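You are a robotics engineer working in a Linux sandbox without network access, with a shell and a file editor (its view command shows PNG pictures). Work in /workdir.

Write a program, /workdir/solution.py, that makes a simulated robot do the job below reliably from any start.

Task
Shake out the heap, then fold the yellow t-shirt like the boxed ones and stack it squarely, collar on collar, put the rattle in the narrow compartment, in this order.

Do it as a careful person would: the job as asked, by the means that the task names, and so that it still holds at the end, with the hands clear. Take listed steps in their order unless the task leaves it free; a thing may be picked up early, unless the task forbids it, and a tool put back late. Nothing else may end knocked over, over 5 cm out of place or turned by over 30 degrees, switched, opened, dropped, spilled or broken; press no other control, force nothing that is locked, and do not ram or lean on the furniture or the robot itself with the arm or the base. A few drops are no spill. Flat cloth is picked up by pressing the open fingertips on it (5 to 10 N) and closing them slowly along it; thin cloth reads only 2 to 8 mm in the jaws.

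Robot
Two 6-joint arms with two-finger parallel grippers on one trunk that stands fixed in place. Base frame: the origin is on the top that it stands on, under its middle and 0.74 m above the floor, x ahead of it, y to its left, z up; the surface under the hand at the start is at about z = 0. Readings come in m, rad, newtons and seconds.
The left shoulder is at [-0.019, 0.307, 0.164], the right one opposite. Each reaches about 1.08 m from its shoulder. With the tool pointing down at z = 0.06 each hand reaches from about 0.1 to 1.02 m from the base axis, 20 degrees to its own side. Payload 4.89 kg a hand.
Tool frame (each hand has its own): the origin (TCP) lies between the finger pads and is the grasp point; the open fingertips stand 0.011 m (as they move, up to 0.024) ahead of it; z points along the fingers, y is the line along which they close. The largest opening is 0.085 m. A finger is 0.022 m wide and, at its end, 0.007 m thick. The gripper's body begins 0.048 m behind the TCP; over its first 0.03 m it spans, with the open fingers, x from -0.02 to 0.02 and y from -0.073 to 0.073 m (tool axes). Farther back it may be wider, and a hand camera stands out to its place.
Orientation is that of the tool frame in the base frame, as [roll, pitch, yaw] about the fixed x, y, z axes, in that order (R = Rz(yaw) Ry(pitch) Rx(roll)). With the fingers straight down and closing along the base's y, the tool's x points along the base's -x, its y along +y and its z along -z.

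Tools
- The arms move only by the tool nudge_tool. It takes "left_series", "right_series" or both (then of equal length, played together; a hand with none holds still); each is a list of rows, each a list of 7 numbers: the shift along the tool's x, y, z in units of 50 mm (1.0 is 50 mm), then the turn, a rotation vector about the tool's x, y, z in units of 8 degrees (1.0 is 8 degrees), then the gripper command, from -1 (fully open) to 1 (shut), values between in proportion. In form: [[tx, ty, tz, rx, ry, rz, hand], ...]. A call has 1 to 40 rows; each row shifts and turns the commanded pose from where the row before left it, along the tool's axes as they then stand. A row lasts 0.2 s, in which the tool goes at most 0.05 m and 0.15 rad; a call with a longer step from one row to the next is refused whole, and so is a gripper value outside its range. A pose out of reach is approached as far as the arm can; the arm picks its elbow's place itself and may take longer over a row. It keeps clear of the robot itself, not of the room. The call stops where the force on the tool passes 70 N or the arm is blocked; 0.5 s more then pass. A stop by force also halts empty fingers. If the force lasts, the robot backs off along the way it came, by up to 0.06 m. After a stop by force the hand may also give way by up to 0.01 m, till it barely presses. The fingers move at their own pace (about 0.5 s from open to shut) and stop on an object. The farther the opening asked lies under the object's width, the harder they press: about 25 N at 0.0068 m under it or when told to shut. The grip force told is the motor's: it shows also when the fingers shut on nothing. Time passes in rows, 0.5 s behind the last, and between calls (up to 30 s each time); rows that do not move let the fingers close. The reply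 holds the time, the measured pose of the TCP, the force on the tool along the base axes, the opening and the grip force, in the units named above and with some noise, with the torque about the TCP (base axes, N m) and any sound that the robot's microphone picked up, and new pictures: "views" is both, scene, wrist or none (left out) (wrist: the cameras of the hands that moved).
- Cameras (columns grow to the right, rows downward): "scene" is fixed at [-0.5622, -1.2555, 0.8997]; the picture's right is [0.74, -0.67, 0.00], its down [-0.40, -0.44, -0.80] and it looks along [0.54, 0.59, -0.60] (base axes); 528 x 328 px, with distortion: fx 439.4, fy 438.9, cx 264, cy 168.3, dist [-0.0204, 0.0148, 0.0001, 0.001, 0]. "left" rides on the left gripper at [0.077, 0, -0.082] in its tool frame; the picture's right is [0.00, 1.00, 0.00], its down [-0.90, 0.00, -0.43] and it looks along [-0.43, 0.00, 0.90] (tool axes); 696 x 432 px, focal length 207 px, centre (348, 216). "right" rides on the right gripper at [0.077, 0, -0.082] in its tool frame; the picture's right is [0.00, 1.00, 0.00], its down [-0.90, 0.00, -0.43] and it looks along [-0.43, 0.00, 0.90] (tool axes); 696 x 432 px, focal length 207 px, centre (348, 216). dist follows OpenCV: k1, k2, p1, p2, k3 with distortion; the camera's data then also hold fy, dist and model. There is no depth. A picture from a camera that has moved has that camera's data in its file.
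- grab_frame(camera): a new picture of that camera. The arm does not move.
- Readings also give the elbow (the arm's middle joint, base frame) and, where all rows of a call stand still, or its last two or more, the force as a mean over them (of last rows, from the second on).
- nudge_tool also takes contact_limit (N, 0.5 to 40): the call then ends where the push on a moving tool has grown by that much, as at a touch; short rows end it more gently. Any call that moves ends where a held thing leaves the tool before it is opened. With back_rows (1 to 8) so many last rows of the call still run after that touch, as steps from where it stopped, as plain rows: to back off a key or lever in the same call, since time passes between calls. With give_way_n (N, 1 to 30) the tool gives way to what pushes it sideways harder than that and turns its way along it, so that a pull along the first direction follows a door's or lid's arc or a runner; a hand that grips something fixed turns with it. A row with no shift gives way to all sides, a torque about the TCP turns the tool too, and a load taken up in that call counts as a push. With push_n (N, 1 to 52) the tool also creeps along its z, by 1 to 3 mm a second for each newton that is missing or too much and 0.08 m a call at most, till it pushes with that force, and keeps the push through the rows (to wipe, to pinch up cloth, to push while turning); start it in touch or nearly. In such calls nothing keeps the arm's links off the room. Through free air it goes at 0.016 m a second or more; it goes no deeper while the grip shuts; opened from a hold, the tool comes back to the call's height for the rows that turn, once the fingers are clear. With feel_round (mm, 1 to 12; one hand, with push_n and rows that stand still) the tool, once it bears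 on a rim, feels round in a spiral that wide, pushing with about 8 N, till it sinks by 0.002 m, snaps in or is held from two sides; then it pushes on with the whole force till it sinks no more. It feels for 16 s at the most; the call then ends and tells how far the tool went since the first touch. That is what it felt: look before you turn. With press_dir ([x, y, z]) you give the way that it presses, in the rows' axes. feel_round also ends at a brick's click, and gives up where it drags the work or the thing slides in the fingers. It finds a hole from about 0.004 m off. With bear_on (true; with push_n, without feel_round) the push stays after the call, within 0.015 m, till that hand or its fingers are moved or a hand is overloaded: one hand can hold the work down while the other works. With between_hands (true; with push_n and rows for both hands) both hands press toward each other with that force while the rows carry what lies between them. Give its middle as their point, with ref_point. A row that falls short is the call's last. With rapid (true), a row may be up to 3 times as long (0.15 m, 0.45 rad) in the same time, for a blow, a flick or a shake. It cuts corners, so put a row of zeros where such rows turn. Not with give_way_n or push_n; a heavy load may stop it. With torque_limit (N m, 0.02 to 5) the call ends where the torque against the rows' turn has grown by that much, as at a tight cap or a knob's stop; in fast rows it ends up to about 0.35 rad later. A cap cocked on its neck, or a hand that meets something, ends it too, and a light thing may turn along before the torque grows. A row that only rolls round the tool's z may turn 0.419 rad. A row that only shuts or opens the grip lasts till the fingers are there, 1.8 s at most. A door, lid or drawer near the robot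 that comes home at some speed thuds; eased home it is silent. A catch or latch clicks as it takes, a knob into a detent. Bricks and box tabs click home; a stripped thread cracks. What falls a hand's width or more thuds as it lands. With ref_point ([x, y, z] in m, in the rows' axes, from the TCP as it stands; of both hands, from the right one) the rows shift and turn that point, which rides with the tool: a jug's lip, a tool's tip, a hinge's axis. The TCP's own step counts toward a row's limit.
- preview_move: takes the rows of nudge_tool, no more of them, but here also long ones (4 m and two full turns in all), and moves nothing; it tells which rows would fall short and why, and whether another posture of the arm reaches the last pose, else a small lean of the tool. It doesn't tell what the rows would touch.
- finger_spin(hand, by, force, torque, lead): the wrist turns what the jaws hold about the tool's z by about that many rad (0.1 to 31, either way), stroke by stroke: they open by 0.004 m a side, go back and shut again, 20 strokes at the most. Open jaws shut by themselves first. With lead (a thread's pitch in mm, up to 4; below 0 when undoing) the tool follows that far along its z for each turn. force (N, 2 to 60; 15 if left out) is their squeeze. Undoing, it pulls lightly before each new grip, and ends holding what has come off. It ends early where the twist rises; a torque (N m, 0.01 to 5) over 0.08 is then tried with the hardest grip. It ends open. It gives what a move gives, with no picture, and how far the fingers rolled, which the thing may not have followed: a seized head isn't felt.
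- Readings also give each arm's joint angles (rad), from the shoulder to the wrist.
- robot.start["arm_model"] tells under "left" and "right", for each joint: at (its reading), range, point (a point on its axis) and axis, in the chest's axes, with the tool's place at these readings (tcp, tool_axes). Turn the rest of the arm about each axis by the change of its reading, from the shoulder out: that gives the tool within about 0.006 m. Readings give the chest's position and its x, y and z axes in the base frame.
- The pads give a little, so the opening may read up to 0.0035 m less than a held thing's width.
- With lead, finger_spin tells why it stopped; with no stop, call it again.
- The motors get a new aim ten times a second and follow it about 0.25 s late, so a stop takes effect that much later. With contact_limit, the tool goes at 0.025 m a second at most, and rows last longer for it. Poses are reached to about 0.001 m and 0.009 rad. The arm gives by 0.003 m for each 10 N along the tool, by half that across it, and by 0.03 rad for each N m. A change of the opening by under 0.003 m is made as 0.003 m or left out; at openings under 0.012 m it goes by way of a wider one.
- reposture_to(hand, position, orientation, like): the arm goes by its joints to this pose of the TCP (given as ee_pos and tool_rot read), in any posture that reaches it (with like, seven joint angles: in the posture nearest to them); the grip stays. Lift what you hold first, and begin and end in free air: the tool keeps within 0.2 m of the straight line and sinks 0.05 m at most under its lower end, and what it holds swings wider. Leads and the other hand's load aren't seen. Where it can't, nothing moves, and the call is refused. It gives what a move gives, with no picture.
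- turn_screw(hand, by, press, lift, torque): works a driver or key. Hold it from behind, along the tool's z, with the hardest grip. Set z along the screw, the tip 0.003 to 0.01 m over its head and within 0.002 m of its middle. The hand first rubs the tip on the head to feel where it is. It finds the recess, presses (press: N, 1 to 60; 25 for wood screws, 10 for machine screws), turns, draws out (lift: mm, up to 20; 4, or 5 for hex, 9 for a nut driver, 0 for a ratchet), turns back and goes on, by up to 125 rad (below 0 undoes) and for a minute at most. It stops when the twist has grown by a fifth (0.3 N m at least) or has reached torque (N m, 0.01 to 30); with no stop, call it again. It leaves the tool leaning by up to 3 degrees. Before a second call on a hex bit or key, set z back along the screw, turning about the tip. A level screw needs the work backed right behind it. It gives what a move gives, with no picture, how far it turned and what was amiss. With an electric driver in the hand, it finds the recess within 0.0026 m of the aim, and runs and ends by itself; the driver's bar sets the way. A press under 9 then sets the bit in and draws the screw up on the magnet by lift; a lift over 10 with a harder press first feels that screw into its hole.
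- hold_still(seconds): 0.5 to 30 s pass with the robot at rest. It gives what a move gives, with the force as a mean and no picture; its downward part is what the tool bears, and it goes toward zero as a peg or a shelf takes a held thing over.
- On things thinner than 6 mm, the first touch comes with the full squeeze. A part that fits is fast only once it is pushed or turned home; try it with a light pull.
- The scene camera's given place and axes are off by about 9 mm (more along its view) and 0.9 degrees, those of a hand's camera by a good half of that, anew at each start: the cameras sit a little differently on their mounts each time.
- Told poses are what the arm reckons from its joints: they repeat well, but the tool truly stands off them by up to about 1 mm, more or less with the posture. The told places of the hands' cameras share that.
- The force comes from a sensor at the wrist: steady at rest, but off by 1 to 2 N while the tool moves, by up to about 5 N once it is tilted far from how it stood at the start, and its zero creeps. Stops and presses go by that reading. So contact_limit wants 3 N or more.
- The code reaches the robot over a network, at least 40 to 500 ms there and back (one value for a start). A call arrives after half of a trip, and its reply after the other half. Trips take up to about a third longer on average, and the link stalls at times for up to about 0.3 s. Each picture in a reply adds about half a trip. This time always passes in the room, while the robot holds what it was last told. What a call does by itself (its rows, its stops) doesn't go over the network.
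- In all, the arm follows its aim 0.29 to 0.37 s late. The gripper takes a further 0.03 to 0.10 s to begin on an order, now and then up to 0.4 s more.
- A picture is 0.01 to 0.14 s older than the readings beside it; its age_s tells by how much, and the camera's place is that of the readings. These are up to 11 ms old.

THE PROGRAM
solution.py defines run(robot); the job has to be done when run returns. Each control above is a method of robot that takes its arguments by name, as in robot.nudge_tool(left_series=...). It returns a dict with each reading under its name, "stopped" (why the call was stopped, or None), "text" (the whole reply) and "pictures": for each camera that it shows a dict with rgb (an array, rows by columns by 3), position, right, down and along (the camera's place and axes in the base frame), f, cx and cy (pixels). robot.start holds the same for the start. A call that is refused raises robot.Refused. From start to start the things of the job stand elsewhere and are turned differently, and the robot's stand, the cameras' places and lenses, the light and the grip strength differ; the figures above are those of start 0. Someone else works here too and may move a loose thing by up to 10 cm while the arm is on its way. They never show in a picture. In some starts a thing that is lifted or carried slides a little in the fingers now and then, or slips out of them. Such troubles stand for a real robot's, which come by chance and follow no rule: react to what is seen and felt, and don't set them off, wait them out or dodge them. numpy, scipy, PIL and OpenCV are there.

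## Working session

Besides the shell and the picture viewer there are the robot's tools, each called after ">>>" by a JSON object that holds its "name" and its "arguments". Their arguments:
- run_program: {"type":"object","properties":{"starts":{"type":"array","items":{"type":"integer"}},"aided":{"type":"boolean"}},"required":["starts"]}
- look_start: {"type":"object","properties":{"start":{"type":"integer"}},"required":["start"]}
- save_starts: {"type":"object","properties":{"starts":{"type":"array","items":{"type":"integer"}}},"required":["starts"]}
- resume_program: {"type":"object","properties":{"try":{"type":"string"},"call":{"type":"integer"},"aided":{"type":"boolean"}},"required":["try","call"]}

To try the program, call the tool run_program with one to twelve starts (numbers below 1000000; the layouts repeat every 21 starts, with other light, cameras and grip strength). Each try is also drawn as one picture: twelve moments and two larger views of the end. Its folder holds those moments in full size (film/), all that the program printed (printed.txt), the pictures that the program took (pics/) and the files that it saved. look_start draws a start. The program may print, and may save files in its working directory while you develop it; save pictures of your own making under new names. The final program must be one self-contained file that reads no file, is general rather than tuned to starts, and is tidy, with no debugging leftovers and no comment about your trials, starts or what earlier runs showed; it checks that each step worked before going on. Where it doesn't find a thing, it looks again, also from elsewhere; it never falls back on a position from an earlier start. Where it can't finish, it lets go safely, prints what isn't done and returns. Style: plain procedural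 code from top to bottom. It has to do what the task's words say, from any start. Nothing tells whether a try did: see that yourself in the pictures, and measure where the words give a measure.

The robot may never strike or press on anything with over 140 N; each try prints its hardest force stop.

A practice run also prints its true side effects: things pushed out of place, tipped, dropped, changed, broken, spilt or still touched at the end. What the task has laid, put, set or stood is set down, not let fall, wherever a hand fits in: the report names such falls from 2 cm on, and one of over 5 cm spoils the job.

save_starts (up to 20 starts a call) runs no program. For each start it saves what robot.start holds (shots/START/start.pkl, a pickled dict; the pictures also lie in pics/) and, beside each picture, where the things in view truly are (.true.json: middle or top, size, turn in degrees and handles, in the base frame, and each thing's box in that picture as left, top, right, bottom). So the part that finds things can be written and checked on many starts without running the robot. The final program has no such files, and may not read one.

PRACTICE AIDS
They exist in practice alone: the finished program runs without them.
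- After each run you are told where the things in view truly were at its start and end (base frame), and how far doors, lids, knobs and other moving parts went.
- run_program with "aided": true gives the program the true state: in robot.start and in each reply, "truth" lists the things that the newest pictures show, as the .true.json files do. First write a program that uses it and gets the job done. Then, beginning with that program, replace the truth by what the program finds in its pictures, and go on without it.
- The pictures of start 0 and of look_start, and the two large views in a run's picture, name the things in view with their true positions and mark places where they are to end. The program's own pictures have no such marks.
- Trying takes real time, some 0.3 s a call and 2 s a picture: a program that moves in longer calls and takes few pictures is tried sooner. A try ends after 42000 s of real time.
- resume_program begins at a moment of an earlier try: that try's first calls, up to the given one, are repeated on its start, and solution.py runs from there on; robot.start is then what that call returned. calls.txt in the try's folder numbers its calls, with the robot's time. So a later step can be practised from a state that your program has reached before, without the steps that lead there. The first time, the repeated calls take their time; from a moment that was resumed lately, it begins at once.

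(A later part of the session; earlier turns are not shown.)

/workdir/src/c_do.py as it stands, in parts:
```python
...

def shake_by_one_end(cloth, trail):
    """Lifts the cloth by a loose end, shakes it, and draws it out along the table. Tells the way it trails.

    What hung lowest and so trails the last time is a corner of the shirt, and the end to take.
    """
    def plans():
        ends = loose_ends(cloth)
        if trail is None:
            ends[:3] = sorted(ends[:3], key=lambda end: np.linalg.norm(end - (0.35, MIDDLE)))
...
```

```bash
cd /workdir; for s in 212 213 214 215 216 217; do echo "=== $s"; grep -E "STAGE.*(>|Trouble|Blocked)|READ|NEAT|FACE|Trying|Starting|Giving|Traceback|Error" runs/020_start$s/log.txt | cut -c1-190 | sed 's/STAGE //; s/shake_by_//' | awk '/^t=.*>/{printf "%s ", $0; next}{print}'; done
```

```text
=== 212
t=14 > shake_out READ p003 size 0.030 score 0.48 front False col 0.8/1.0 sho 0.3/0.4 sle 0.1/0.0 cuf 0.0/0.0 sid 0.0/0.0 hem 0.0/0.0 flat False hem False
t=14 > one_end READ p004 size 0.060 score 0.65 front False col 0.5/0.8 sho 0.9/0.0 sle 1.0/0.0 cuf 0.5/0.0 sid 0.0/0.0 hem 0.0/0.0 flat False hem False
t=41 > far_ends READ p005 size 0.092 score 1.35 front False col 0.9/1.0 sho 1.0/1.0 sle 1.0/0.3 cuf 1.0/0.3 sid 0.7/0.0 hem 0.0/0.0 flat False hem False
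t=68 > shoulders READ p006 size 0.126 score 0.97 front True col 0.0/0.4 sho 0.2/1.0 sle 0.1/0.6 cuf 0.0/0.4 sid 0.9/0.9 hem 0.3/1.0 flat False hem True
t=97 > hem READ p007 size 0.136 score 1.41 front True col 0.8/0.8 sho 1.0/1.0 sle 0.3/0.5 cuf 0.2/0.2 sid 0.8/0.9 hem 1.0/1.0 flat True hem True
t=121 > shoulders READ p008 size 0.129 score 1.13 front False col 0.2/0.0 sho 0.9/0.0 sle 0.9/0.6 cuf 0.8/0.4 sid 0.6/0.7 hem 0.9/0.6 flat False hem True
t=142 > hem t=157 < hem Trouble a hand lost the cloth
Trying again: a hand lost the cloth
t=157 > set_down READ p009 size 0.056 score 0.82 front False col 0.8/0.8 sho 0.6/1.0 sle 0.3/0.8 cuf 0.0/0.0 sid 0.0/0.0 hem 0.0/0.0 flat False hem False
t=174 > far_ends READ p010 size 0.093 score 0.99 front False col 1.0/0.1 sho 1.0/0.0 sle 0.9/0.0 cuf 0.9/0.3 sid 1.0/0.0 hem 0.1/0.0 flat False hem True
t=201 > hem READ p011 size 0.115 score 0.82 front False col 0.0/0.0 sho 1.0/0.0 sle 0.7/0.0 cuf 0.8/0.2 sid 0.9/0.5 hem 0.7/0.0 flat False hem False
t=224 > one_end READ p012 size 0.047 score 0.85 front False col 0.8/0.8 sho 0.7/1.0 sle 0.2/1.0 cuf 0.0/0.1 sid 0.0/0.0 hem 0.0/0.0 flat False hem False
t=252 > far_ends READ p013 size 0.092 score 1.26 front True col 0.8/1.0 sho 0.8/1.0 sle 0.0/0.9 cuf 0.3/0.9 sid 0.0/0.8 hem 0.0/0.0 flat False hem False
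t=283 > shoulders READ p014 size 0.116 score 0.58 front False col 0.0/0.0 sho 0.0/0.0 sle 0.1/0.5 cuf 0.0/0.6 sid 0.6/0.3 hem 0.8/0.7 flat False hem True
t=309 > hem READ p015 size 0.128 score 1.32 front False col 0.9/0.9 sho 1.0/1.0 sle 0.5/0.3 cuf 0.5/0.5 sid 0.8/0.6 hem 0.2/0.0 flat True hem True
t=332 > fold_side t=352 > fold_side t=372 > fold_hem NEAT p017 True origin=[ 0.222 -0.016] axis=[ 0.996 -0.094] length=0.422 width=0.184 want 0.418 0.180 out 0.005 0.012
t=390 > turn_over NEAT p018 True origin=[ 0.223 -0.019] axis=[ 0.997 -0.078] length=0.229 width=0.185 want 0.217 0.186 out 0.008 0.001
NEAT p019 True origin=[ 0.63  -0.033] axis=[-0.999 -0.035] length=0.228 width=0.185 want 0.225 0.186 out 0.004 0.002
FACE True 0.0024 [0.129 0.007]
NEAT p021 True origin=[ 0.63  -0.032] axis=[-0.999 -0.041] length=0.228 width=0.185 want 0.224 0.185 out 0.005 0.003
t=425 > tow t=450 > see_stack NEAT p022 True origin=[ 0.353 -0.693] axis=[-0.998  0.055] length=0.234 width=0.188 want 0.224 0.185 out 0.008 0.003
FACE True 0.0024 [0.139 0.008]
t=454 > put_rattle_away t=510 > set_down === 213
t=15 > shake_out READ p004 size 0.030 score 0.48 front False col 0.8/1.0 sho 0.3/0.4 sle 0.1/0.0 cuf 0.0/0.0 sid 0.0/0.0 hem 0.0/0.0 flat False hem False
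t=15 > one_end READ p005 size 0.047 score 0.73 front False col 0.5/0.9 sho 0.9/1.0 sle 0.1/0.8 cuf 0.0/0.1 sid 0.0/0.0 hem 0.0/0.0 flat False hem False
t=39 > far_ends READ p006 size 0.052 score 0.82 front False col 0.3/0.2 sho 1.0/0.9 sle 0.8/1.0 cuf 0.0/0.5 sid 0.0/0.0 hem 0.0/0.0 flat False hem False
t=62 > one_end READ p007 size 0.039 score 0.62 front False col 0.4/0.7 sho 0.4/1.0 sle 0.3/0.8 cuf 0.0/0.0 sid 0.0/0.0 hem 0.0/0.0 flat False hem False
t=86 > far_ends READ p008 size 0.095 score 1.28 front False col 0.9/0.9 sho 0.9/1.0 sle 0.1/1.0 cuf 0.2/0.8 sid 0.0/1.0 hem 0.0/0.1 flat False hem False
t=112 > shoulders READ p009 size 0.121 score 0.84 front True col 0.7/0.7 sho 0.7/0.8 sle 0.6/0.1 cuf 0.2/0.0 sid 0.2/0.3 hem 0.4/0.0 flat False hem True
t=137 > shoulders READ p010 size 0.110 score 0.58 front False col 0.0/0.0 sho 0.6/0.3 sle 0.8/0.0 cuf 0.4/0.0 sid 0.5/0.6 hem 0.0/0.0 flat False hem True
t=159 > hem READ p011 size 0.133 score 1.49 front True col 0.8/0.8 sho 1.0/1.0 sle 0.7/0.8 cuf 0.7/0.6 sid 0.8/0.8 hem 0.0/0.0 flat True hem True
t=184 > shoulders READ p012 size 0.125 score 0.96 front False col 0.0/0.0 sho 0.0/0.0 sle 0.7/0.6 cuf 0.2/0.7 sid 0.9/0.9 hem 0.8/1.0 flat False hem True
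t=205 > hem READ p013 size 0.128 score 1.25 front True col 0.9/0.9 sho 1.0/1.0 sle 0.6/0.3 cuf 0.5/0.0 sid 0.8/0.7 hem 0.0/0.0 flat True hem True
t=228 > shoulders READ p014 size 0.122 score 0.84 front False col 0.0/0.0 sho 0.0/0.0 sle 0.6/0.4 cuf 0.4/0.3 sid 0.8/1.0 hem 0.7/1.0 flat False hem True
t=249 > one_end READ p015 size 0.053 score 0.60 front False col 0.4/0.8 sho 0.8/0.5 sle 1.0/0.0 cuf 0.0/0.0 sid 0.0/0.0 hem 0.0/0.0 flat False hem False
t=278 > far_ends READ p016 size 0.061 score 0.56 front False col 0.8/0.5 sho 0.0/0.9 sle 0.0/0.3 cuf 0.0/0.0 sid 0.0/0.9 hem 0.0/0.0 flat False hem False
t=301 < shake_out Trouble the shirt would not lie flat
Starting over: the shirt would not lie flat
t=301 > set_down Giving up: the shirt would not come out neat
t=305 > set_down === 214
t=10 > shake_out READ p003 size 0.030 score 0.47 front False col 0.8/0.9 sho 0.3/0.4 sle 0.1/0.0 cuf 0.0/0.0 sid 0.0/0.0 hem 0.0/0.0 flat False hem False
t=10 > one_end READ p004 size 0.063 score 0.68 front False col 0.1/0.7 sho 0.6/1.0 sle 0.8/0.4 cuf 0.1/0.0 sid 0.0/0.0 hem 0.0/0.0 flat False hem False
t=35 > far_ends READ p005 size 0.090 score 1.33 front False col 1.0/1.0 sho 1.0/1.0 sle 1.0/0.1 cuf 1.0/0.3 sid 0.7/0.0 hem 0.0/0.0 flat False hem False
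t=56 > shoulders READ p006 size 0.119 score 0.73 front True col 0.0/0.4 sho 0.4/1.0 sle 0.0/0.6 cuf 0.0/0.5 sid 0.6/0.5 hem 0.0/0.0 flat False hem True
t=79 > hem READ p007 size 0.132 score 1.40 front True col 0.9/0.9 sho 1.0/1.0 sle 0.4/0.6 cuf 0.1/0.3 sid 0.9/0.9 hem 0.5/0.4 flat True hem True
t=98 > shoulders READ p008 size 0.128 score 1.01 front False col 0.0/0.0 sho 0.1/0.0 sle 1.0/0.3 cuf 0.9/0.1 sid 0.8/1.0 hem 1.0/0.9 flat False hem True
t=118 > hem READ p009 size 0.139 score 1.53 front True col 0.5/0.9 sho 1.0/1.0 sle 0.4/0.7 cuf 0.0/0.9 sid 0.7/1.0 hem 1.0/1.0 flat True hem True
t=138 > shoulders READ p010 size 0.126 score 0.92 front False col 0.0/0.0 sho 0.1/0.0 sle 0.6/0.5 cuf 0.4/0.2 sid 0.9/1.0 hem 1.0/1.0 flat False hem True
t=156 > one_end READ p011 size 0.062 score 0.58 front False col 0.8/0.5 sho 0.3/0.5 sle 0.1/0.9 cuf 0.2/0.1 sid 0.0/0.0 hem 0.0/0.0 flat False hem False
t=184 > far_ends READ p012 size 0.082 score 0.77 front False col 0.0/0.0 sho 1.0/0.0 sle 1.0/0.0 cuf 0.8/0.0 sid 0.5/0.0 hem 1.0/0.5 flat False hem False
t=204 > one_end READ p013 size 0.057 score 0.61 front True col 0.5/0.8 sho 0.0/0.2 sle 0.9/0.4 cuf 0.2/0.1 sid 0.0/0.0 hem 0.0/0.0 flat False hem False
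t=228 > far_ends READ p014 size 0.072 score 0.59 front True col 0.9/0.0 sho 1.0/0.0 sle 0.9/0.0 cuf 0.2/0.0 sid 0.0/0.2 hem 0.0/0.0 flat False hem True
t=251 > hem READ p015 size 0.071 score 0.62 front False col 0.9/0.6 sho 0.5/0.9 sle 0.0/0.4 cuf 0.0/0.1 sid 0.2/0.0 hem 0.0/0.0 flat False hem True
t=271 < shake_out Trouble the shirt would not lie flat
Starting over: the shirt would not lie flat
t=271 > set_down Giving up: the shirt would not come out neat
t=274 > set_down === 215
t=12 > shake_out READ p003 size 0.030 score 0.49 front False col 0.8/1.0 sho 0.3/0.4 sle 0.1/0.0 cuf 0.0/0.0 sid 0.0/0.0 hem 0.0/0.0 flat False hem False
t=12 > one_end READ p004 size 0.047 score 0.70 front False col 0.5/0.8 sho 0.9/0.1 sle 1.0/0.0 cuf 0.5/0.0 sid 0.0/0.0 hem 0.0/0.0 flat False hem False
t=37 > far_ends READ p005 size 0.086 score 1.30 front False col 1.0/1.0 sho 1.0/1.0 sle 1.0/0.2 cuf 1.0/0.1 sid 0.7/0.0 hem 0.0/0.0 flat False hem False
t=61 > shoulders READ p006 size 0.123 score 0.81 front True col 0.0/0.4 sho 0.2/1.0 sle 0.1/0.7 cuf 0.0/0.0 sid 0.6/0.9 hem 0.1/0.9 flat False hem True
t=84 > hem READ p007 size 0.129 score 1.38 front True col 0.9/1.0 sho 1.0/1.0 sle 0.3/0.5 cuf 0.0/0.3 sid 0.9/0.9 hem 0.6/0.9 flat True hem True
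t=105 > shoulders READ p008 size 0.130 score 1.11 front False col 0.0/0.0 sho 0.1/0.0 sle 0.9/0.5 cuf 0.9/0.3 sid 1.0/1.0 hem 1.0/1.0 flat False hem True
t=124 > hem READ p009 size 0.138 score 1.57 front True col 0.9/0.6 sho 1.0/1.0 sle 0.6/0.9 cuf 0.7/0.8 sid 0.9/0.8 hem 0.0/0.3 flat True hem True
t=145 > shoulders READ p010 size 0.131 score 1.28 front False col 0.5/0.7 sho 1.0/1.0 sle 0.5/0.4 cuf 0.0/0.4 sid 0.9/0.8 hem 0.6/0.8 flat True hem True
t=169 > fold_side t=185 > fold_side t=200 > fold_hem NEAT p012 False origin=[ 0.661 -0.042] axis=[-1.     0.004] length=0.428 width=0.174 want 0.418 0.180 out 0.006 0.003
t=200 < fold_hem Trouble the sides are not folded neatly
Starting over: the sides are not folded neatly
t=200 > set_down t=205 > shake_out READ p013 size 0.069 score 0.52 front False col 0.8/0.5 sho 0.0/0.8 sle 0.2/0.8 cuf 0.0/0.3 sid 0.0/0.0 hem 0.0/0.0 flat False hem False
t=205 > one_end READ p014 size 0.057 score 0.55 front False col 0.5/0.2 sho 0.0/1.0 sle 0.0/1.0 cuf 0.0/0.5 sid 0.0/0.0 hem 0.0/0.0 flat False hem False
t=230 > far_ends READ p015 size 0.092 score 1.22 front True col 1.0/0.9 sho 1.0/0.9 sle 0.7/0.8 cuf 0.0/0.9 sid 0.0/0.1 hem 0.0/0.1 flat False hem False
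t=255 > shoulders READ p016 size 0.129 score 1.24 front False col 0.5/0.3 sho 1.0/1.0 sle 0.4/0.8 cuf 0.2/0.8 sid 0.8/0.2 hem 0.5/0.8 flat False hem True
t=283 > hem READ p017 size 0.127 score 1.26 front False col 0.8/0.8 sho 1.0/1.0 sle 0.4/0.4 cuf 0.1/0.5 sid 0.9/0.5 hem 0.0/0.6 flat True hem True
t=304 > fold_side t=322 > fold_side t=338 > fold_hem NEAT p019 False origin=[ 0.22 -0.03] axis=[ 1.    -0.006] length=0.43 width=0.167 want 0.418 0.180 out 0.005 0.007
t=338 < fold_hem Trouble the sides are not folded neatly
Starting over: the sides are not folded neatly
t=338 > set_down t=342 > shake_out READ p020 size 0.068 score 0.54 front False col 0.3/0.8 sho 0.7/0.0 sle 0.8/0.2 cuf 0.4/0.0 sid 0.0/0.0 hem 0.0/0.0 flat False hem False
t=342 > one_end READ p021 size 0.059 score 0.58 front False col 0.8/0.1 sho 0.0/0.7 sle 0.6/0.7 cuf 0.0/0.3 sid 0.0/0.0 hem 0.0/0.0 flat False hem False
t=367 < shake_out Trouble the shirt would not lie flat
Starting over: the shirt would not lie flat
t=367 > set_down Giving up: the shirt would not come out neat
t=371 > set_down === 216
t=10 > shake_out READ p003 size 0.029 score 0.48 front False col 0.8/1.0 sho 0.3/0.4 sle 0.1/0.0 cuf 0.0/0.0 sid 0.0/0.0 hem 0.0/0.0 flat False hem False
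t=10 > one_end READ p004 size 0.048 score 0.77 front False col 0.9/0.6 sho 0.4/1.0 sle 0.0/0.7 cuf 0.0/0.7 sid 0.0/0.0 hem 0.0/0.0 flat False hem False
t=31 > far_ends READ p005 size 0.048 score 0.52 front True col 0.2/0.0 sho 1.0/0.0 sle 1.0/0.0 cuf 0.9/0.0 sid 0.2/0.0 hem 0.0/0.0 flat False hem False
t=53 > one_end READ p006 size 0.055 score 0.60 front True col 0.3/0.8 sho 0.8/0.1 sle 1.0/0.0 cuf 0.2/0.0 sid 0.0/0.1 hem 0.0/0.0 flat False hem False
t=76 > far_ends READ p007 size 0.074 score 0.79 front False col 0.2/0.2 sho 1.0/0.9 sle 0.7/1.0 cuf 0.6/0.1 sid 0.0/0.0 hem 0.0/0.0 flat False hem True
t=98 > hem READ p008 size 0.122 score 0.80 front True col 0.5/0.0 sho 0.9/1.0 sle 0.0/0.2 cuf 0.0/0.4 sid 0.8/0.7 hem 0.0/0.0 flat False hem True
t=116 > hem READ p009 size 0.126 score 0.94 front True col 0.6/0.6 sho 0.9/1.0 sle 0.1/0.4 cuf 0.0/0.3 sid 0.8/0.6 hem 0.0/0.0 flat True hem True
t=135 > shoulders READ p010 size 0.119 score 0.76 front False col 0.0/0.0 sho 0.0/0.0 sle 0.0/0.6 cuf 0.5/0.9 sid 0.2/0.8 hem 0.7/0.7 flat False hem True
t=155 > hem READ p011 size 0.110 score 0.81 front True col 0.5/0.6 sho 0.9/0.8 sle 0.3/0.0 cuf 0.0/0.0 sid 0.7/0.8 hem 0.0/0.0 flat False hem True
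t=174 > shoulders READ p012 size 0.095 score 0.69 front False col 0.5/0.9 sho 0.9/0.0 sle 0.8/0.0 cuf 0.6/0.0 sid 0.1/0.0 hem 0.1/0.0 flat False hem True
t=191 > one_end READ p013 size 0.050 score 0.46 front False col 0.7/0.8 sho 0.9/0.1 sle 0.0/0.0 cuf 0.0/0.0 sid 0.0/0.0 hem 0.0/0.0 flat False hem False
t=219 > far_ends READ p014 size 0.073 score 0.59 front False col 0.2/0.6 sho 0.9/1.0 sle 0.0/1.0 cuf 0.0/0.1 sid 0.0/0.0 hem 0.0/0.0 flat False hem True
t=239 > hem READ p015 size 0.112 score 1.10 front False col 0.9/0.9 sho 0.4/1.0 sle 0.5/0.9 cuf 0.1/0.4 sid 0.0/0.7 hem 0.0/0.0 flat False hem False
t=258 < shake_out Trouble the shirt would not lie flat
Starting over: the shirt would not lie flat
t=258 > set_down Giving up: the shirt would not come out neat
t=261 > set_down === 217
t=10 > shake_out READ p003 size 0.029 score 0.48 front False col 0.8/0.9 sho 0.3/0.5 sle 0.1/0.0 cuf 0.0/0.0 sid 0.0/0.0 hem 0.0/0.0 flat False hem False
t=10 > one_end READ p004 size 0.042 score 0.73 front True col 0.8/0.6 sho 0.1/1.0 sle 0.0/0.8 cuf 0.0/0.6 sid 0.0/0.0 hem 0.0/0.0 flat False hem False
t=31 > far_ends READ p005 size 0.047 score 0.54 front True col 0.2/0.0 sho 0.7/0.0 sle 0.9/0.0 cuf 0.4/0.0 sid 0.7/0.0 hem 0.0/0.0 flat False hem False
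t=51 > one_end READ p006 size 0.063 score 0.78 front True col 0.6/0.9 sho 1.0/0.8 sle 0.8/0.0 cuf 0.5/0.0 sid 0.0/0.0 hem 0.0/0.0 flat False hem False
t=74 > far_ends READ p007 size 0.095 score 0.67 front False col 0.0/0.0 sho 0.0/0.0 sle 0.0/0.0 cuf 0.6/0.8 sid 0.8/0.8 hem 0.1/0.8 flat False hem True
t=94 > hem READ p008 size 0.125 score 1.05 front True col 1.0/1.0 sho 1.0/0.9 sle 0.4/0.5 cuf 0.0/0.0 sid 0.1/0.8 hem 0.0/0.0 flat True hem True
t=114 > shoulders READ p009 size 0.124 score 1.14 front False col 0.0/0.0 sho 0.0/0.0 sle 0.7/0.6 cuf 0.8/0.9 sid 0.9/0.9 hem 0.9/0.9 flat False hem True
t=135 > hem READ p010 size 0.120 score 1.07 front True col 0.9/0.8 sho 0.9/0.9 sle 0.0/0.7 cuf 0.0/0.0 sid 0.8/0.8 hem 0.0/0.0 flat False hem True
t=160 > shoulders READ p011 size 0.111 score 0.63 front False col 0.9/0.5 sho 0.0/0.9 sle 0.0/0.8 cuf 0.0/0.4 sid 0.1/0.1 hem 0.0/0.2 flat False hem True
t=178 > hem READ p012 size 0.116 score 0.95 front True col 0.7/0.0 sho 0.5/0.9 sle 0.0/0.7 cuf 0.0/0.9 sid 0.6/0.8 hem 0.0/0.0 flat False hem True
t=197 > one_end READ p013 size 0.052 score 0.65 front True col 0.7/0.8 sho 0.7/0.0 sle 0.8/0.0 cuf 0.4/0.0 sid 0.0/0.0 hem 0.0/0.0 flat False hem False
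t=222 > far_ends READ p014 size 0.071 score 0.53 front False col 0.8/0.7 sho 0.9/1.0 sle 0.0/0.1 cuf 0.0/0.3 sid 0.0/0.0 hem 0.0/0.0 flat False hem False
t=242 > one_end READ p015 size 0.042 score 0.59 front True col 0.9/0.3 sho 0.1/0.0 sle 0.0/0.8 cuf 0.0/0.9 sid 0.0/0.0 hem 0.0/0.0 flat False hem False
t=266 < shake_out Trouble the shirt would not lie flat
Starting over: the shirt would not lie flat
t=266 > set_down Giving up: the shirt would not come out neat
t=269 > set_down 
```

```bash
cd /workdir; cat > dev/sum.sh <<'E'
# usage: sum.sh run starts...
r=$1; shift
for s in "$@"; do echo; echo "=== $s"; grep -E "STAGE.*(>|Trouble|Blocked)|READ|NEAT|FACE|Trying|Giving|Traceback|Error|All done|Not done" runs/${r}_start$s/log.txt | cut -c1-150 | sed 's/STAGE //; s/shake_by_//; s/READ //; s/size //; s/score //; s/front True/F/; s/front False/b/; s/flat True/FLAT/; s/flat False//; s/hem True/HEM/; s/hem False//; s/0\.\([0-9]\)\//.\1\//g; s/\/0\./\/./g; s/origin=//; s/axis=//' | awk '/^t=.*>/{printf "%s %s ", $1, $3; next}{print}'; done
E
sed -i 's/| cut -c1-150 |/|/' dev/sum.sh; sh dev/sum.sh 020 218 219 220 223 230 232; cat dev/big.py
```

```text
=== 218
t=12 shake_out p003 0.030 0.47 b col .8/.9 sho .2/.5 sle .1/.0 cuf .0/.0 sid .0/.0 hem .0/.0  
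t=12 one_end p004 0.062 0.66 b col .5/.8 sho .9/.0 sle 1.0/.0 cuf .5/.0 sid .0/.0 hem .0/.0  
t=39 far_ends p005 0.090 1.33 F col 1.0/1.0 sho 1.0/1.0 sle 1.0/.3 cuf 1.0/.0 sid .8/.0 hem .0/.0  
t=63 shoulders t=75 < shoulders Trouble a move ended early: stopped in row 5 (right hand): the force on the tool passed its limit at 86 N (the readings are from after the stop); the commanded pose is now the measured one
Trying again: a move ended early: stopped in row 5 (right hand): the force on the tool passed its limit at 86 N (the readings are from after the stop); the commanded pose is now the measured one
t=75 set_down p006 0.089 1.31 b col 1.0/1.0 sho 1.0/1.0 sle .9/.3 cuf 1.0/.0 sid .9/.0 hem .0/.0  
t=81 shoulders p007 0.121 0.75 F col .7/.5 sho .1/.7 sle .0/.2 cuf .0/.6 sid .7/.6 hem .0/.0  HEM
t=106 hem p008 0.132 1.49 F col .9/.9 sho 1.0/1.0 sle .3/.5 cuf .3/.5 sid 1.0/.9 hem .9/.5 FLAT HEM
t=126 shoulders p009 0.130 1.15 b col .0/.0 sho .0/.0 sle .9/.6 cuf 1.0/.3 sid 1.0/1.0 hem 1.0/1.0  HEM
t=151 hem p010 0.133 1.44 F col 1.0/.9 sho .9/1.0 sle .0/.9 cuf .3/.9 sid .9/.9 hem .0/.1 FLAT HEM
t=173 shoulders p011 0.122 0.80 b col .0/.0 sho .0/.0 sle .5/.3 cuf .4/.1 sid 1.0/1.0 hem .7/1.0  HEM
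t=194 one_end p012 0.053 0.76 b col .6/.5 sho 1.0/.5 sle .5/.4 cuf .0/.8 sid .0/.0 hem .0/.0  
t=219 far_ends p013 0.098 1.43 b col 1.0/1.0 sho 1.0/1.0 sle .6/.9 cuf .4/.8 sid .0/1.0 hem .0/.1  
t=244 shoulders p014 0.121 0.89 F col .0/.0 sho .0/.0 sle .3/.7 cuf .4/.5 sid .9/.9 hem 1.0/1.0  HEM
t=270 hem p015 0.132 1.35 F col .8/.9 sho 1.0/1.0 sle .6/.3 cuf .5/.1 sid .9/.9 hem .7/.1 FLAT HEM
t=291 < shake_out Trouble the shirt would not lie flat
t=291 set_down Giving up: the shirt would not come out neat
t=295 set_down Not done: shaking out, folding and stacking the yellow t-shirt; putting the rattle in the narrow compartment

=== 219
t=10 shake_out p003 0.030 0.48 b col .8/.9 sho .3/.5 sle .1/.0 cuf .0/.0 sid .0/.0 hem .0/.0  
t=10 one_end p004 0.050 0.70 b col .2/.9 sho .3/.8 sle .9/.1 cuf .3/.0 sid .0/.0 hem .0/.0  
t=33 far_ends p005 0.066 0.54 b col .2/.2 sho 1.0/.1 sle .8/.0 cuf .3/.5 sid .0/.0 hem .0/.0  
t=54 one_end p006 0.041 0.51 b col .5/.8 sho .9/.0 sle .4/.0 cuf .5/.0 sid .0/.0 hem .0/.0  
t=77 far_ends p007 0.092 1.11 b col .9/.9 sho .4/.9 sle .0/.9 cuf .1/.8 sid .0/.9 hem .0/.1  
t=102 one_end p008 0.044 0.66 b col .4/.8 sho .9/.7 sle .6/.2 cuf .0/.0 sid .0/.0 hem .0/.0  
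t=126 far_ends p009 0.105 0.75 b col .0/.0 sho .0/.0 sle .0/.0 cuf .7/.3 sid 1.0/.8 hem 1.0/1.0  HEM
t=147 hem p010 0.137 1.32 F col .9/.9 sho 1.0/1.0 sle .4/.5 cuf .0/.1 sid .2/.9 hem 1.0/.9 FLAT HEM
t=166 shoulders p011 0.133 1.26 b col .2/.0 sho 1.0/.0 sle .8/.8 cuf .4/.5 sid 1.0/1.0 hem .9/1.0  HEM
t=184 hem p012 0.125 1.15 F col 1.0/1.0 sho .7/.8 sle .3/.6 cuf .1/.0 sid .9/.9 hem .0/.0 FLAT HEM
t=203 shoulders p013 0.118 0.74 b col .0/.0 sho .0/.0 sle .6/.0 cuf .7/.0 sid .9/.8 hem .9/.7  HEM
t=221 hem p014 0.122 1.18 F col .5/.8 sho 1.0/1.0 sle .7/.4 cuf .4/.0 sid .9/.8 hem .0/.0 FLAT HEM
t=239 shoulders p015 0.117 0.61 b col .0/.0 sho .0/.0 sle .2/.1 cuf .0/.5 sid .7/.8 hem .7/.9  HEM
t=260 < shake_out Trouble the shirt would not lie flat
t=260 set_down Giving up: the shirt would not come out neat
t=263 set_down Not done: shaking out, folding and stacking the yellow t-shirt; putting the rattle in the narrow compartment

=== 220
t=10 shake_out p003 0.030 0.47 b col .5/.0 sho .7/.0 sle .6/.0 cuf .6/.0 sid .0/.0 hem .0/.0  
t=10 one_end p004 0.060 0.79 F col .6/.8 sho 1.0/.8 sle .8/.0 cuf .3/.0 sid .0/.0 hem .0/.0  
t=35 far_ends p005 0.098 0.66 b col .0/.0 sho .0/.0 sle .0/.1 cuf .1/.7 sid .6/.9 hem 1.0/1.0  HEM
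t=57 hem p006 0.135 1.22 F col .8/.8 sho 1.0/1.0 sle .4/.4 cuf .1/.0 sid .2/.9 hem 1.0/.9 FLAT HEM
t=76 shoulders p007 0.125 1.07 b col .0/.0 sho .0/.0 sle .8/.5 cuf .9/.5 sid .9/1.0 hem 1.0/.9  HEM
t=97 hem p008 0.132 1.29 F col .7/.7 sho 1.0/1.0 sle .8/.3 cuf .8/.0 sid .9/.7 hem .0/.0 FLAT HEM
t=117 shoulders p009 0.118 0.73 b col .0/.0 sho .0/.0 sle .1/.4 cuf .7/.2 sid .6/.9 hem .6/1.0  HEM
t=136 hem p010 0.121 1.12 F col 1.0/.9 sho 1.0/.8 sle .6/.0 cuf .0/.0 sid .9/.9 hem .0/.0 FLAT HEM
t=155 shoulders p011 0.121 0.84 b col .0/.0 sho .0/.0 sle .0/.4 cuf .6/.6 sid .9/.9 hem .8/1.0  HEM
t=174 one_end p012 0.047 0.84 b col .9/.6 sho 1.0/1.0 sle .5/.6 cuf .0/.3 sid .0/.0 hem .0/.0  
t=197 far_ends p013 0.101 1.54 b col .8/1.0 sho 1.0/1.0 sle .9/1.0 cuf .5/.9 sid .0/1.0 hem .0/.1  
t=219 shoulders p014 0.130 1.44 F col 1.0/1.0 sho 1.0/1.0 sle .4/.4 cuf .3/.0 sid .9/.8 hem .9/.8 FLAT HEM
t=241 shoulders p015 0.138 1.79 b col .9/.9 sho 1.0/1.0 sle .8/1.0 cuf .2/.9 sid .9/1.0 hem .9/1.0 FLAT HEM
t=263 fold_side t=279 fold_side t=295 fold_hem NEAT p017 True [ 0.67  -0.054] [-1.     0.006] length=0.439 width=0.181 want 0.418 0.182 out 0.004 0.006
t=295 < fold_hem Blocked no clear way to take hold of the cloth
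t=295 set_down Giving up: the shirt would not come out neat
t=300 set_down Not done: shaking out, folding and stacking the yellow t-shirt; putting the rattle in the narrow compartment

=== 223
t=12 shake_out p003 0.030 0.48 b col .8/1.0 sho .3/.4 sle .1/.0 cuf .0/.0 sid .0/.0 hem .0/.0  
t=12 one_end p004 0.051 0.86 b col .7/.7 sho 1.0/.7 sle 1.0/.0 cuf .6/.0 sid .0/.0 hem .0/.0  
t=37 far_ends p005 0.054 0.71 b col .3/.4 sho 1.0/1.0 sle .8/.4 cuf .0/.2 sid .0/.0 hem .0/.0  
t=61 one_end p006 0.035 0.59 b col .5/.8 sho .9/.9 sle .1/.1 cuf .0/.0 sid .0/.0 hem .0/.0  
t=86 one_end p007 0.053 0.49 b col .9/.5 sho .5/.8 sle .0/.2 cuf .0/.2 sid .0/.0 hem .0/.0  
t=113 far_ends p008 0.057 0.88 F col 1.0/.5 sho 1.0/.9 sle .6/.4 cuf .0/.3 sid .0/.0 hem .0/.0  
t=139 one_end p009 0.039 0.69 F col 1.0/.5 sho 1.0/.0 sle .9/.0 cuf .2/.0 sid .0/.0 hem .0/.0  
t=164 one_end p010 0.049 0.62 b col .4/.8 sho .8/.0 sle 1.0/.0 cuf .5/.0 sid .0/.0 hem .0/.0  
t=189 far_ends p011 0.094 1.37 b col 1.0/.9 sho 1.0/.8 sle 1.0/.1 cuf .9/.5 sid .9/.0 hem .1/.0  
t=213 shoulders p012 0.127 1.00 F col .0/.3 sho .3/1.0 sle .6/.5 cuf .0/.4 sid .8/1.0 hem .2/.8  HEM
t=238 hem p013 0.132 1.43 F col 1.0/.9 sho 1.0/1.0 sle .3/.4 cuf .1/.1 sid 1.0/1.0 hem 1.0/1.0 FLAT HEM
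t=258 shoulders p014 0.126 1.08 b col .0/.0 sho .0/.0 sle .9/.5 cuf 1.0/.2 sid 1.0/1.0 hem 1.0/1.0  HEM
t=280 hem p015 0.130 1.34 F col 1.0/.9 sho .9/1.0 sle .1/.9 cuf .0/.8 sid .7/.9 hem .0/.0 FLAT HEM
t=304 < shake_out Trouble the shirt would not lie flat
t=304 set_down Giving up: the shirt would not come out neat
t=308 set_down Not done: shaking out, folding and stacking the yellow t-shirt; putting the rattle in the narrow compartment

=== 230
t=10 shake_out p003 0.030 0.48 b col .8/.9 sho .3/.5 sle .1/.0 cuf .0/.0 sid .0/.0 hem .0/.0  
t=10 one_end p004 0.059 0.74 F col .5/.8 sho 1.0/.7 sle 1.0/.0 cuf .1/.0 sid .0/.0 hem .0/.0  
t=34 far_ends p005 0.094 0.68 b col .0/.0 sho .0/.0 sle .0/.1 cuf .2/.7 sid .7/.9 hem 1.0/.8  HEM
t=53 hem p006 0.126 0.83 F col .0/.0 sho .4/.9 sle .4/.7 cuf .0/.0 sid .9/.9 hem .0/.6  HEM
t=72 hem p007 0.127 0.88 F col .2/.0 sho .5/.9 sle .3/.8 cuf .0/.3 sid .8/.6 hem .0/.7  HEM
t=92 one_end p008 0.051 0.71 F col .8/.8 sho .1/.8 sle .3/.4 cuf .6/.0 sid .0/.0 hem .0/.0  
t=117 far_ends p009 0.076 0.48 b col .0/.2 sho .0/1.0 sle .0/.8 cuf .0/.5 sid .0/.1 hem .0/.3  HEM
t=137 hem p010 0.121 0.98 b col .9/.9 sho 1.0/1.0 sle .4/.4 cuf .0/.0 sid .0/.7 hem .0/.1 FLAT HEM
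t=156 fold_side t=172 fold_side t=187 fold_hem NEAT p012 True [ 0.186 -0.05 ] [1.   0.03] length=0.431 width=0.17 want 0.418 0.177 out 0.006 0.006
t=208 turn_over NEAT p013 True [ 0.183 -0.048] [0.999 0.044] length=0.222 width=0.178 want 0.211 0.183 out 0.003 0.002
NEAT p014 True [ 0.58  -0.023] [-0.995 -0.102] length=0.214 width=0.185 want 0.219 0.183 out 0.007 0.002
FACE True 0.0024 [0.128 0.004]
NEAT p016 True [ 0.58  -0.024] [-0.995 -0.104] length=0.213 width=0.186 want 0.227 0.186 out 0.007 0.002
t=236 tow t=261 see_stack NEAT p017 True [ 0.334 -0.732] [-0.997  0.073] length=0.226 width=0.188 want 0.227 0.186 out 0.008 0.002
FACE True 0.0022 [0.145 0.002]
t=265 put_rattle_away t=295 set_down All done.

=== 232
t=12 shake_out p004 0.030 0.46 b col .8/.9 sho .2/.4 sle .1/.0 cuf .0/.0 sid .0/.0 hem .0/.0  
t=12 one_end p005 0.057 0.69 b col .4/.8 sho .6/1.0 sle .9/.1 cuf .1/.0 sid .0/.0 hem .0/.0  
t=37 far_ends p006 0.064 0.58 b col .3/.2 sho 1.0/.2 sle .9/.0 cuf .4/.3 sid .0/.0 hem .0/.0  
t=57 one_end p007 0.051 0.52 F col .9/.5 sho .2/.9 sle .1/.6 cuf .0/.1 sid .0/.0 hem .0/.0  
t=81 far_ends p008 0.078 0.68 F col .0/.0 sho .0/.5 sle .0/1.0 cuf .0/.8 sid .1/.2 hem .9/.8  HEM
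t=106 hem p009 0.114 0.73 F col .9/.9 sho .7/.9 sle .2/.3 cuf .2/.0 sid .1/.0 hem .0/.0  HEM
t=125 hem p010 0.121 0.84 F col .8/.9 sho .8/.1 sle .1/.8 cuf .0/.3 sid .4/.2 hem .0/.3  HEM
t=144 one_end p011 0.052 0.66 F col .9/.5 sho .1/.8 sle .2/.8 cuf .0/.0 sid .1/.0 hem .0/.0  
t=170 far_ends p012 0.067 0.61 b col .0/.0 sho .7/.0 sle 1.0/.0 cuf 1.0/.0 sid .5/.0 hem .1/.0  
t=190 one_end p013 0.047 0.64 F col .8/.5 sho .0/.8 sle .0/.8 cuf .0/.6 sid .0/.1 hem .0/.0  
t=213 far_ends p014 0.076 0.65 b col .2/.3 sho .0/1.0 sle .0/.9 cuf .0/.6 sid .0/.7 hem .0/.0  
t=233 one_end p015 0.045 0.78 F col .9/.6 sho .6/1.0 sle .0/.9 cuf .0/.2 sid .0/.0 hem .0/.0  
t=257 far_ends p016 0.088 1.05 F col .7/.9 sho 1.0/.4 sle .2/.8 cuf .0/.6 sid .0/1.0 hem .0/.1  
t=280 < shake_out Trouble the shirt would not lie flat
t=280 set_down Giving up: the shirt would not come out neat
t=283 set_down Not done: shaking out, folding and stacking the yellow t-shirt; putting the rattle in the narrow compartment
# big.py out cols scale files... : tight, enlarged views from above
exec(open('/workdir/dev/off.py').read())
out,cols,sc=sys.argv[1],int(sys.argv[2]),float(sys.argv[3]); ims=[]
for f in sys.argv[4:]:
    d=pickle.load(open(f,'rb')); S['wall']=d['wall']
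    if 'pic' in d:
        im=d['pic']['rgb'].copy()
        if 'scene' in f:
            t=[t for t in d['truth'] if t['name'].startswith('yellow')][0]['centre']; c=(project(d['pic'],t)+100).astype(int)
            im=cv2.resize(np.pad(im,((100,100),(100,100),(0,0)))[c[1]-70:c[1]+70,c[0]-70:c[0]+70],None,fx=2*sc,fy=2*sc,interpolation=cv2.INTER_CUBIC)
        label(im,f[5:]); ims.append(im); continue
    P=d['pictures']; z=d.get('z',0.045); c=find_cloth(P,z) if 'z' in d else None
    lo,hi=(c['outline'].min(0)-0.03,c['outline'].max(0)+0.03) if c is not None else ((0.0,-0.95),(0.45,-0.5))
    area=(*lo,*hi); im=cv2.resize(rgb_top(P,area,z),None,fx=sc,fy=sc,interpolation=cv2.INTER_CUBIC)
    px=lambda q:(int((q[1]-area[1])/PIXEL*sc),int((q[0]-area[0])/PIXEL*sc))
    if not os.environ.get('RAW'):
        for th in d.get('truth') or []:
            if th['name'].startswith('yellow'):
                for q,col in zip(th['own_corners']+[th['neck']],[(0,0,255),(0,160,255),(255,0,0),(255,0,255),(0,200,0)]): cv2.circle(im,px(q),4,col,1)
    for g in np.arange(-1,1,0.05):
        cv2.line(im,(px((0,g))[0],0),(px((0,g))[0],5),(0,0,0)); cv2.line(im,(0,px((g,0))[1]),(5,px((g,0))[1]),(0,0,0))
    label(im,f[5:-4],18); ims.append(im)
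sheet(out,ims,cols,1)
```

```bash
cd /workdir; R=runs/020_start; python dev/big.py v/a.png 4 1.2 ${R}214/p005* ${R}214/p006* ${R}214/p007* ${R}214/p008* ${R}214/p009* ${R}214/p010* ${R}218/p008* ${R}218/p009* ${R}218/p010* ${R}218/p011* ${R}220/p014* ${R}220/p015*; sed -n '/STAGE t=98 > shake_by_sh/,/READ/p' ${R}214/log.txt | cut -c1-260
```

```text
STAGE t=98 > shake_by_shoulders
  plan room 0.022 cpu 0.1 {'left': array([  0.275,   0.098,  -0.003, -90.931,   0.   ,   0.   ,   0.035]), 'right': array([ 0.268, -0.172, -0.003, 89.069,  0.   ,  0.   ,  0.035])} -22 1.0
 40 move 11 rows t=103.2 dt=4.7 real 70 l [0.275 0.097 0.025] w=0.0356 F=[0.1, 0.9, 9.9] r [ 0.268 -0.172  0.025] w=0.0352 F=[0.1, -1.2, 9.9] 
 41 move 15 rows t=107.0 dt=3.8 real 234 l [0.309 0.097 0.424] w=0.0032 F=[-0.1, -0.7, -0.8] r [ 0.311 -0.176  0.424] w=0.0036 F=[0.4, 0.5, -0.4] 
 42 move 13 rows t=110.4 dt=3.4 real 103 l [0.185 0.096 0.423] w=0.0032 F=[0.6, 0.4, -0.2] r [ 0.184 -0.177  0.423] w=0.0036 F=[0.3, -0.5, -0.9] 
 43 move 21 rows t=115.4 dt=5.0 real 172 l [0.629 0.097 0.152] w=0.0352 F=[0.1, 0.1, -0.3] r [ 0.629 -0.175  0.153] w=0.0356 F=[0.2, 0.0, 0.2] 
STAGE t=115 < shake_by_shoulders 
 44 move  8 rows t=117.8 dt=2.4 real 11 l [0.43  0.1   0.315] w=0.0852 F=[0.5, -0.2, -0.4] r [ 0.43  -0.18   0.314] w=0.0848 F=[0.1, -0.2, 0.2] 
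  p008 cloth size 0.1281 whole True print 0 {'centre': [0.457, -0.035, 0.005], 'corners': [[0.237, 0.121, 0.002], [0.237, -0.192, 0.003], [0.606, -0.209, 0.011], [0.545, 0.196, 0.01]], 'top_z': 0.047, 'own_corners': [[0.237, -0.192, 0.003], [0.238, 0.118, 0.01
READ p008 size 0.128 score 1.01 front False col 0.0/0.0 sho 0.1/0.0 sle 1.0/0.3 cuf 0.9/0.1 sid 0.8/1.0 hem 1.0/0.9 flat False hem True
```

View /workdir/v/a.png

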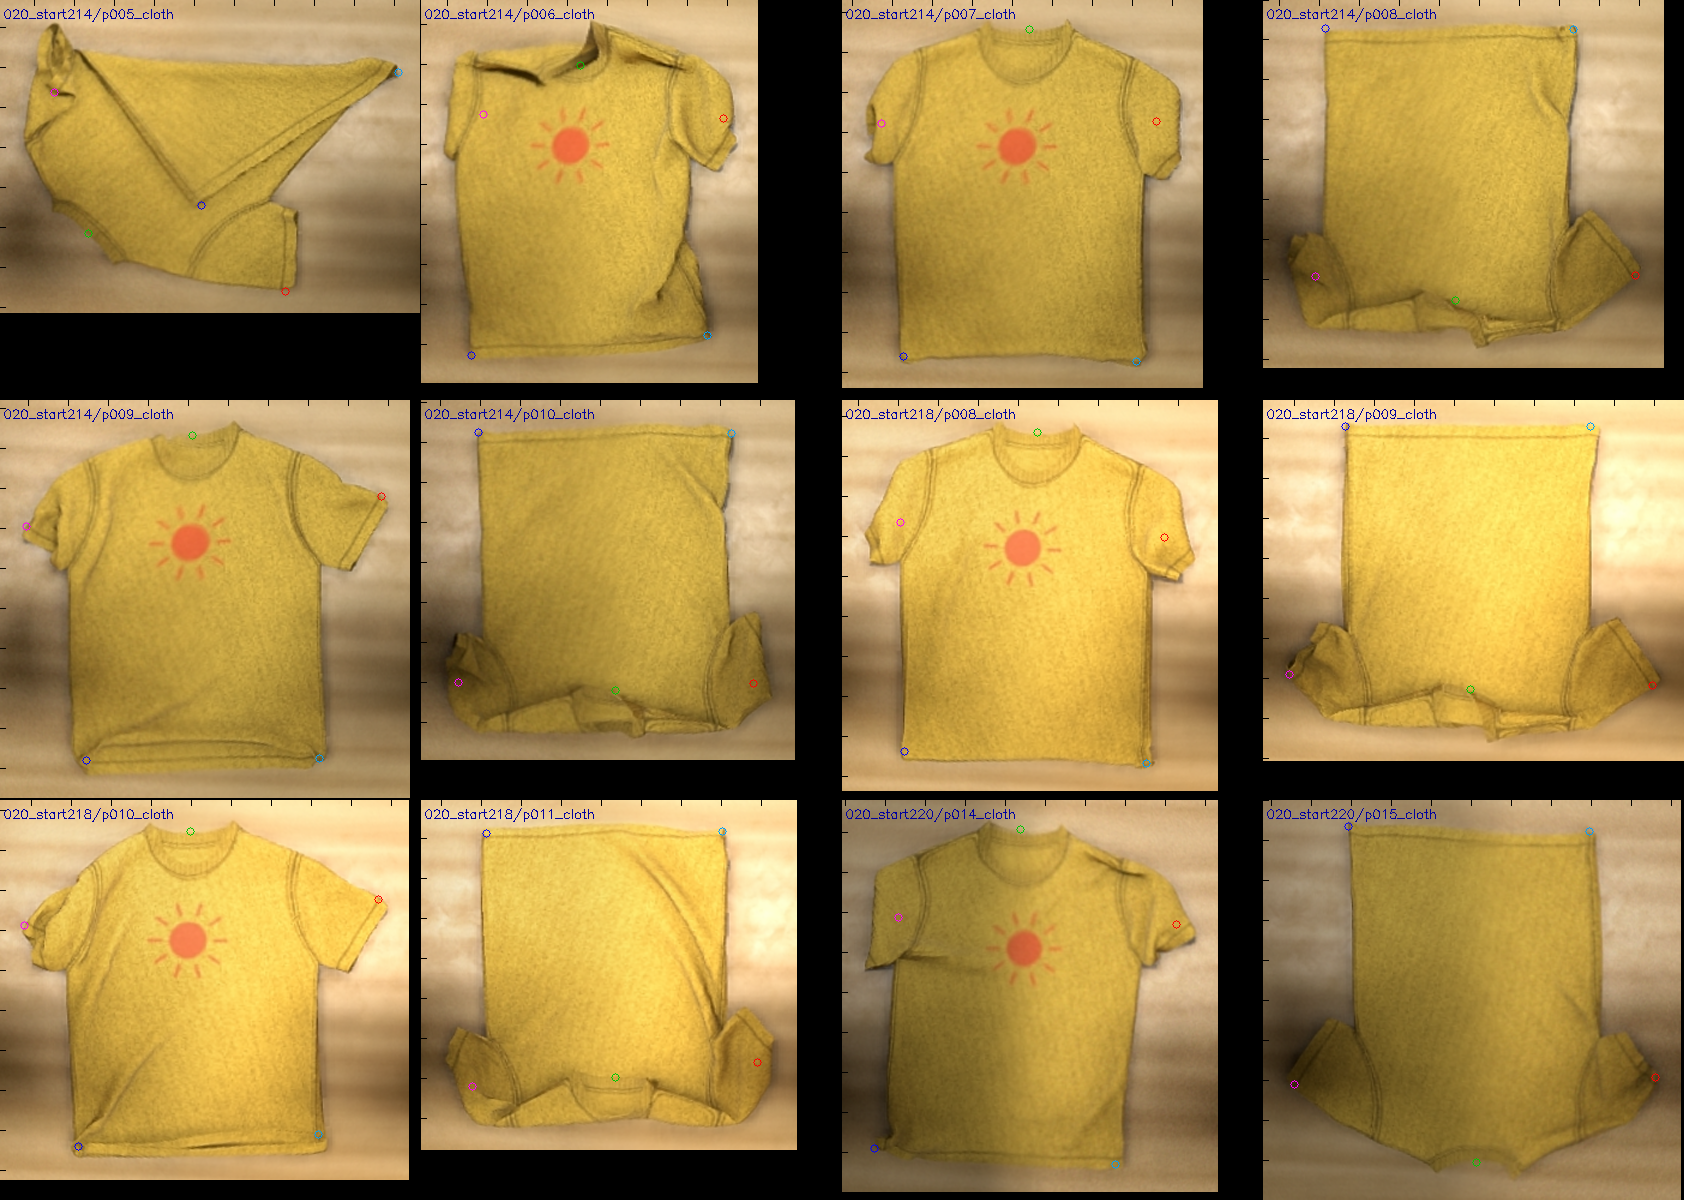

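```bash
cd /workdir; sed -n '/^def side_by_side/,/^def shake_out/p' dev/src_019/c_do.py; grep -n -A12 "^def letting_go" dev/src_019/c_do.py
```

```text
def side_by_side(x, apart, z, yaws, lean=0.0, pace=0.047):
    return {hand: [at((x, MIDDLE + SIDE[hand] * apart / 2), z, yaws[hand], (lean, 0), pace=pace)] for hand in HANDS}


def laying(way, apart, hang, yaws, lean, twist, sweep):
    """Lays what hangs from both hands on the table, moving away from the robot (way 1) or toward it (-1)."""
    far = min(S["wall"] - 0.125, 0.605)
    first, last = (0.19, far) if way > 0 else (far + 0.03 + 0.0006 * lean, 0.245 if apart < 0.33 else 0.30)
    level = {hand: yaws[hand] - way * SIDE[hand] * twist for hand in HANDS}
    down = side_by_side(last, apart, 0.007, level, pace=0.028)
    return chain(side_by_side(first, apart, hang, yaws, lean), side_by_side(last - 0.05 * way, apart, 0.03, yaws), down,
                 {hand: letting_go(down[hand][0][:2], 0.007, (way * sweep, 0)) for hand in HANDS})


def shake_by_two(grips, hang, way_for, longest=None, twist=0.0, sweep=0.0):
    """Lifts the cloth by two grips (place, closing heading, opening), shakes it and lays it down.

    With longest, the hands first part by up to that much, till they feel the cloth taut between them.
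    A twist turns the cloth outside the hands toward the side that will lie on top.
    """
    def plans():
        for left, right in sorted((grips, grips[::-1]), key=lambda pair: pair[1][0][1] - pair[0][0][1]):
            grip, line = {"left": left, "right": right}, left[0] - right[0]
            swing, middle = wrap(90 - heading(line)), (left[0] + right[0]) / 2
            if abs(swing) > 115:
                continue
            way = way_for(swing)
            apart = min(np.linalg.norm(line) + 0.003, 0.50)
            options = {hand: yaws_for(hand, grip[hand][1], swing) for hand in HANDS}
            for pick in ((0, 0), (0, 1), (1, 0)):
                yaw = {hand: options[hand][k] for hand, k in zip(HANDS, pick)}
                held = {hand: yaw[hand] + swing + way * SIDE[hand] * twist for hand in HANDS}
                halfway = {hand: [at(z=0.025), at((middle + (0.31, MIDDLE)) / 2 + SIDE[hand] * apart / 2 * along(90 - swing / 2),
                                                  0.6 * hang, held[hand] - swing / 2)] for hand in HANDS}
                lift = chain(halfway, side_by_side(0.31, apart, hang + 0.01, held))
                for lean in (-22, -32) if way > 0 else (0, 25, 40, 52):
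                    yield {"spots": {hand: at(grip[hand][0], PRESS, yaw[hand], (0, 0), grip[hand][2]) for hand in HANDS},
                           "lift": lift, "held": held, "way_to_lay": way, "lean": lean, "apart": apart,
                           "path": chain(lift, shaking(HANDS, hang + 0.01),
                                         laying(way, max(apart, (longest or 0) - 0.06), hang, held, lean, twist, sweep))}

    plan = first_clear(plans())
    apart = plan["apart"]
    press(plan)
    move(chain(closing(plan), plan["lift"]))
    if longest and holding(HANDS):
        move(side_by_side(0.31, longest, hang + 0.01, plan["held"], pace=0.004), contact_limit=3.0)
        apart = np.linalg.norm(S["pose"]["left"][:2] - S["pose"]["right"][:2]) - 0.016
    if holding(HANDS):
        move(chain(side_by_side(0.31, apart, hang + 0.01, plan["held"]), shaking(HANDS, hang + 0.01)), rapid=True)
    if not holding(HANDS):
        raise Trouble("a hand lost the cloth")
    move(laying(plan["way_to_lay"], apart, hang, plan["held"], plan["lean"], twist, sweep))


def shake_by_far_ends(cloth):
    grips = [(place, inward + 90, 0.045) for place, inward in (tip_of(cloth, end) for end in far_ends(cloth))]
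    shake_by_two(grips, 0.31, lambda swing: -1, longest=0.54)


TWIST, HOLD = 25, 0.135


def shake_by_edge(cloth, shirt, edge):
    """Shakes the shirt by its shoulders or its hem and leaves it on its front, which faces the way the hands go."""
    inward, top, twist = (1, 0.045, TWIST) if edge == "shoulders" else (-1, LENGTH, 0)
    rim, grips = in_shirt(shirt, cloth["outline"]), []
    for v in (-HOLD, HOLD):
        beside = rim[(np.abs(rim[:, 1] - v) < 0.004) & (np.abs(rim[:, 0] - top) < 0.03), 0]
        u = inward * min(inward * beside, default=inward * top) + inward * 0.0205
        grips.append((on_shirt(shirt, u, v), heading(shirt["axis"]), 0.035))
    face = inward * (1 if shirt["front_up"] else -1)
    shake_by_two(grips, 0.39, lambda swing: face * np.sign(along(heading(shirt["axis"]) + swing)[0]),
                 twist=twist, sweep=0.025 * shirt["front_up"])


def shoulders_show(cloth, shirt):
    return min(shirt["shows"]["collar"] + shirt["shows"]["shoulder"]) > 0.45 and shirt["score"] > 0.75 and cloth["size"] > 0.07


def hem_shows(shirt):
    return min(shirt["shows"]["hem"]) > 0.7 and min(shirt["shows"]["side"]) > 0.5 and shirt["astray"] < 0.002


def lies_flat(cloth, shirt):
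    body = on_shirt(shirt, *np.meshgrid(np.linspace(0.06, LENGTH - 0.025, 20), np.linspace(-0.13, 0.13, 15)))
    return shoulders_show(cloth, shirt) and covers(cloth, body).mean() > 0.985 and shirt["astray"] < 0.001


def next_hold(cloth, shirt, holds):
    """What to shake the shirt by next; a hold that has not helped twice in a row gives way to a fresh beginning."""
    if shoulders_show(cloth, shirt) and (holds[-2:] != ["shoulders"] * 2 or lies_flat(cloth, shirt)):
        return "shoulders"
    if hem_shows(shirt) and holds[-2:] != ["hem"] * 2:
        return "hem"
    return "far ends" if holds[-1:] == ["one end"] else "one end"


def shake_out(cloth):
99:def letting_go(place, z, sweep=(0.0, 0.0)):
100-    """Opens the fingers over a place; a sweep brushes the edge that they held flat."""
101-    return [at(place + np.multiply(sweep, part), z + rise, grip=opening)
102-            for part, rise, opening in ((0, 0.003, 0.02), (0.5, 0.005, 0.03), (1, 0.006, 0.035))] + [at(z=z + 0.02), at(z=0.13)]
103-
104-
105-def shaking(hands, z):
106-    return {hand: [at(z=height, pace=0.14) for height in (z + 0.11, z + 0.11, z, z) * 2] for hand in hands}
107-
108-
109-# ---------------------------------------------------------------- shaking out
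110-
111-def hanging(hand, yaw):
```

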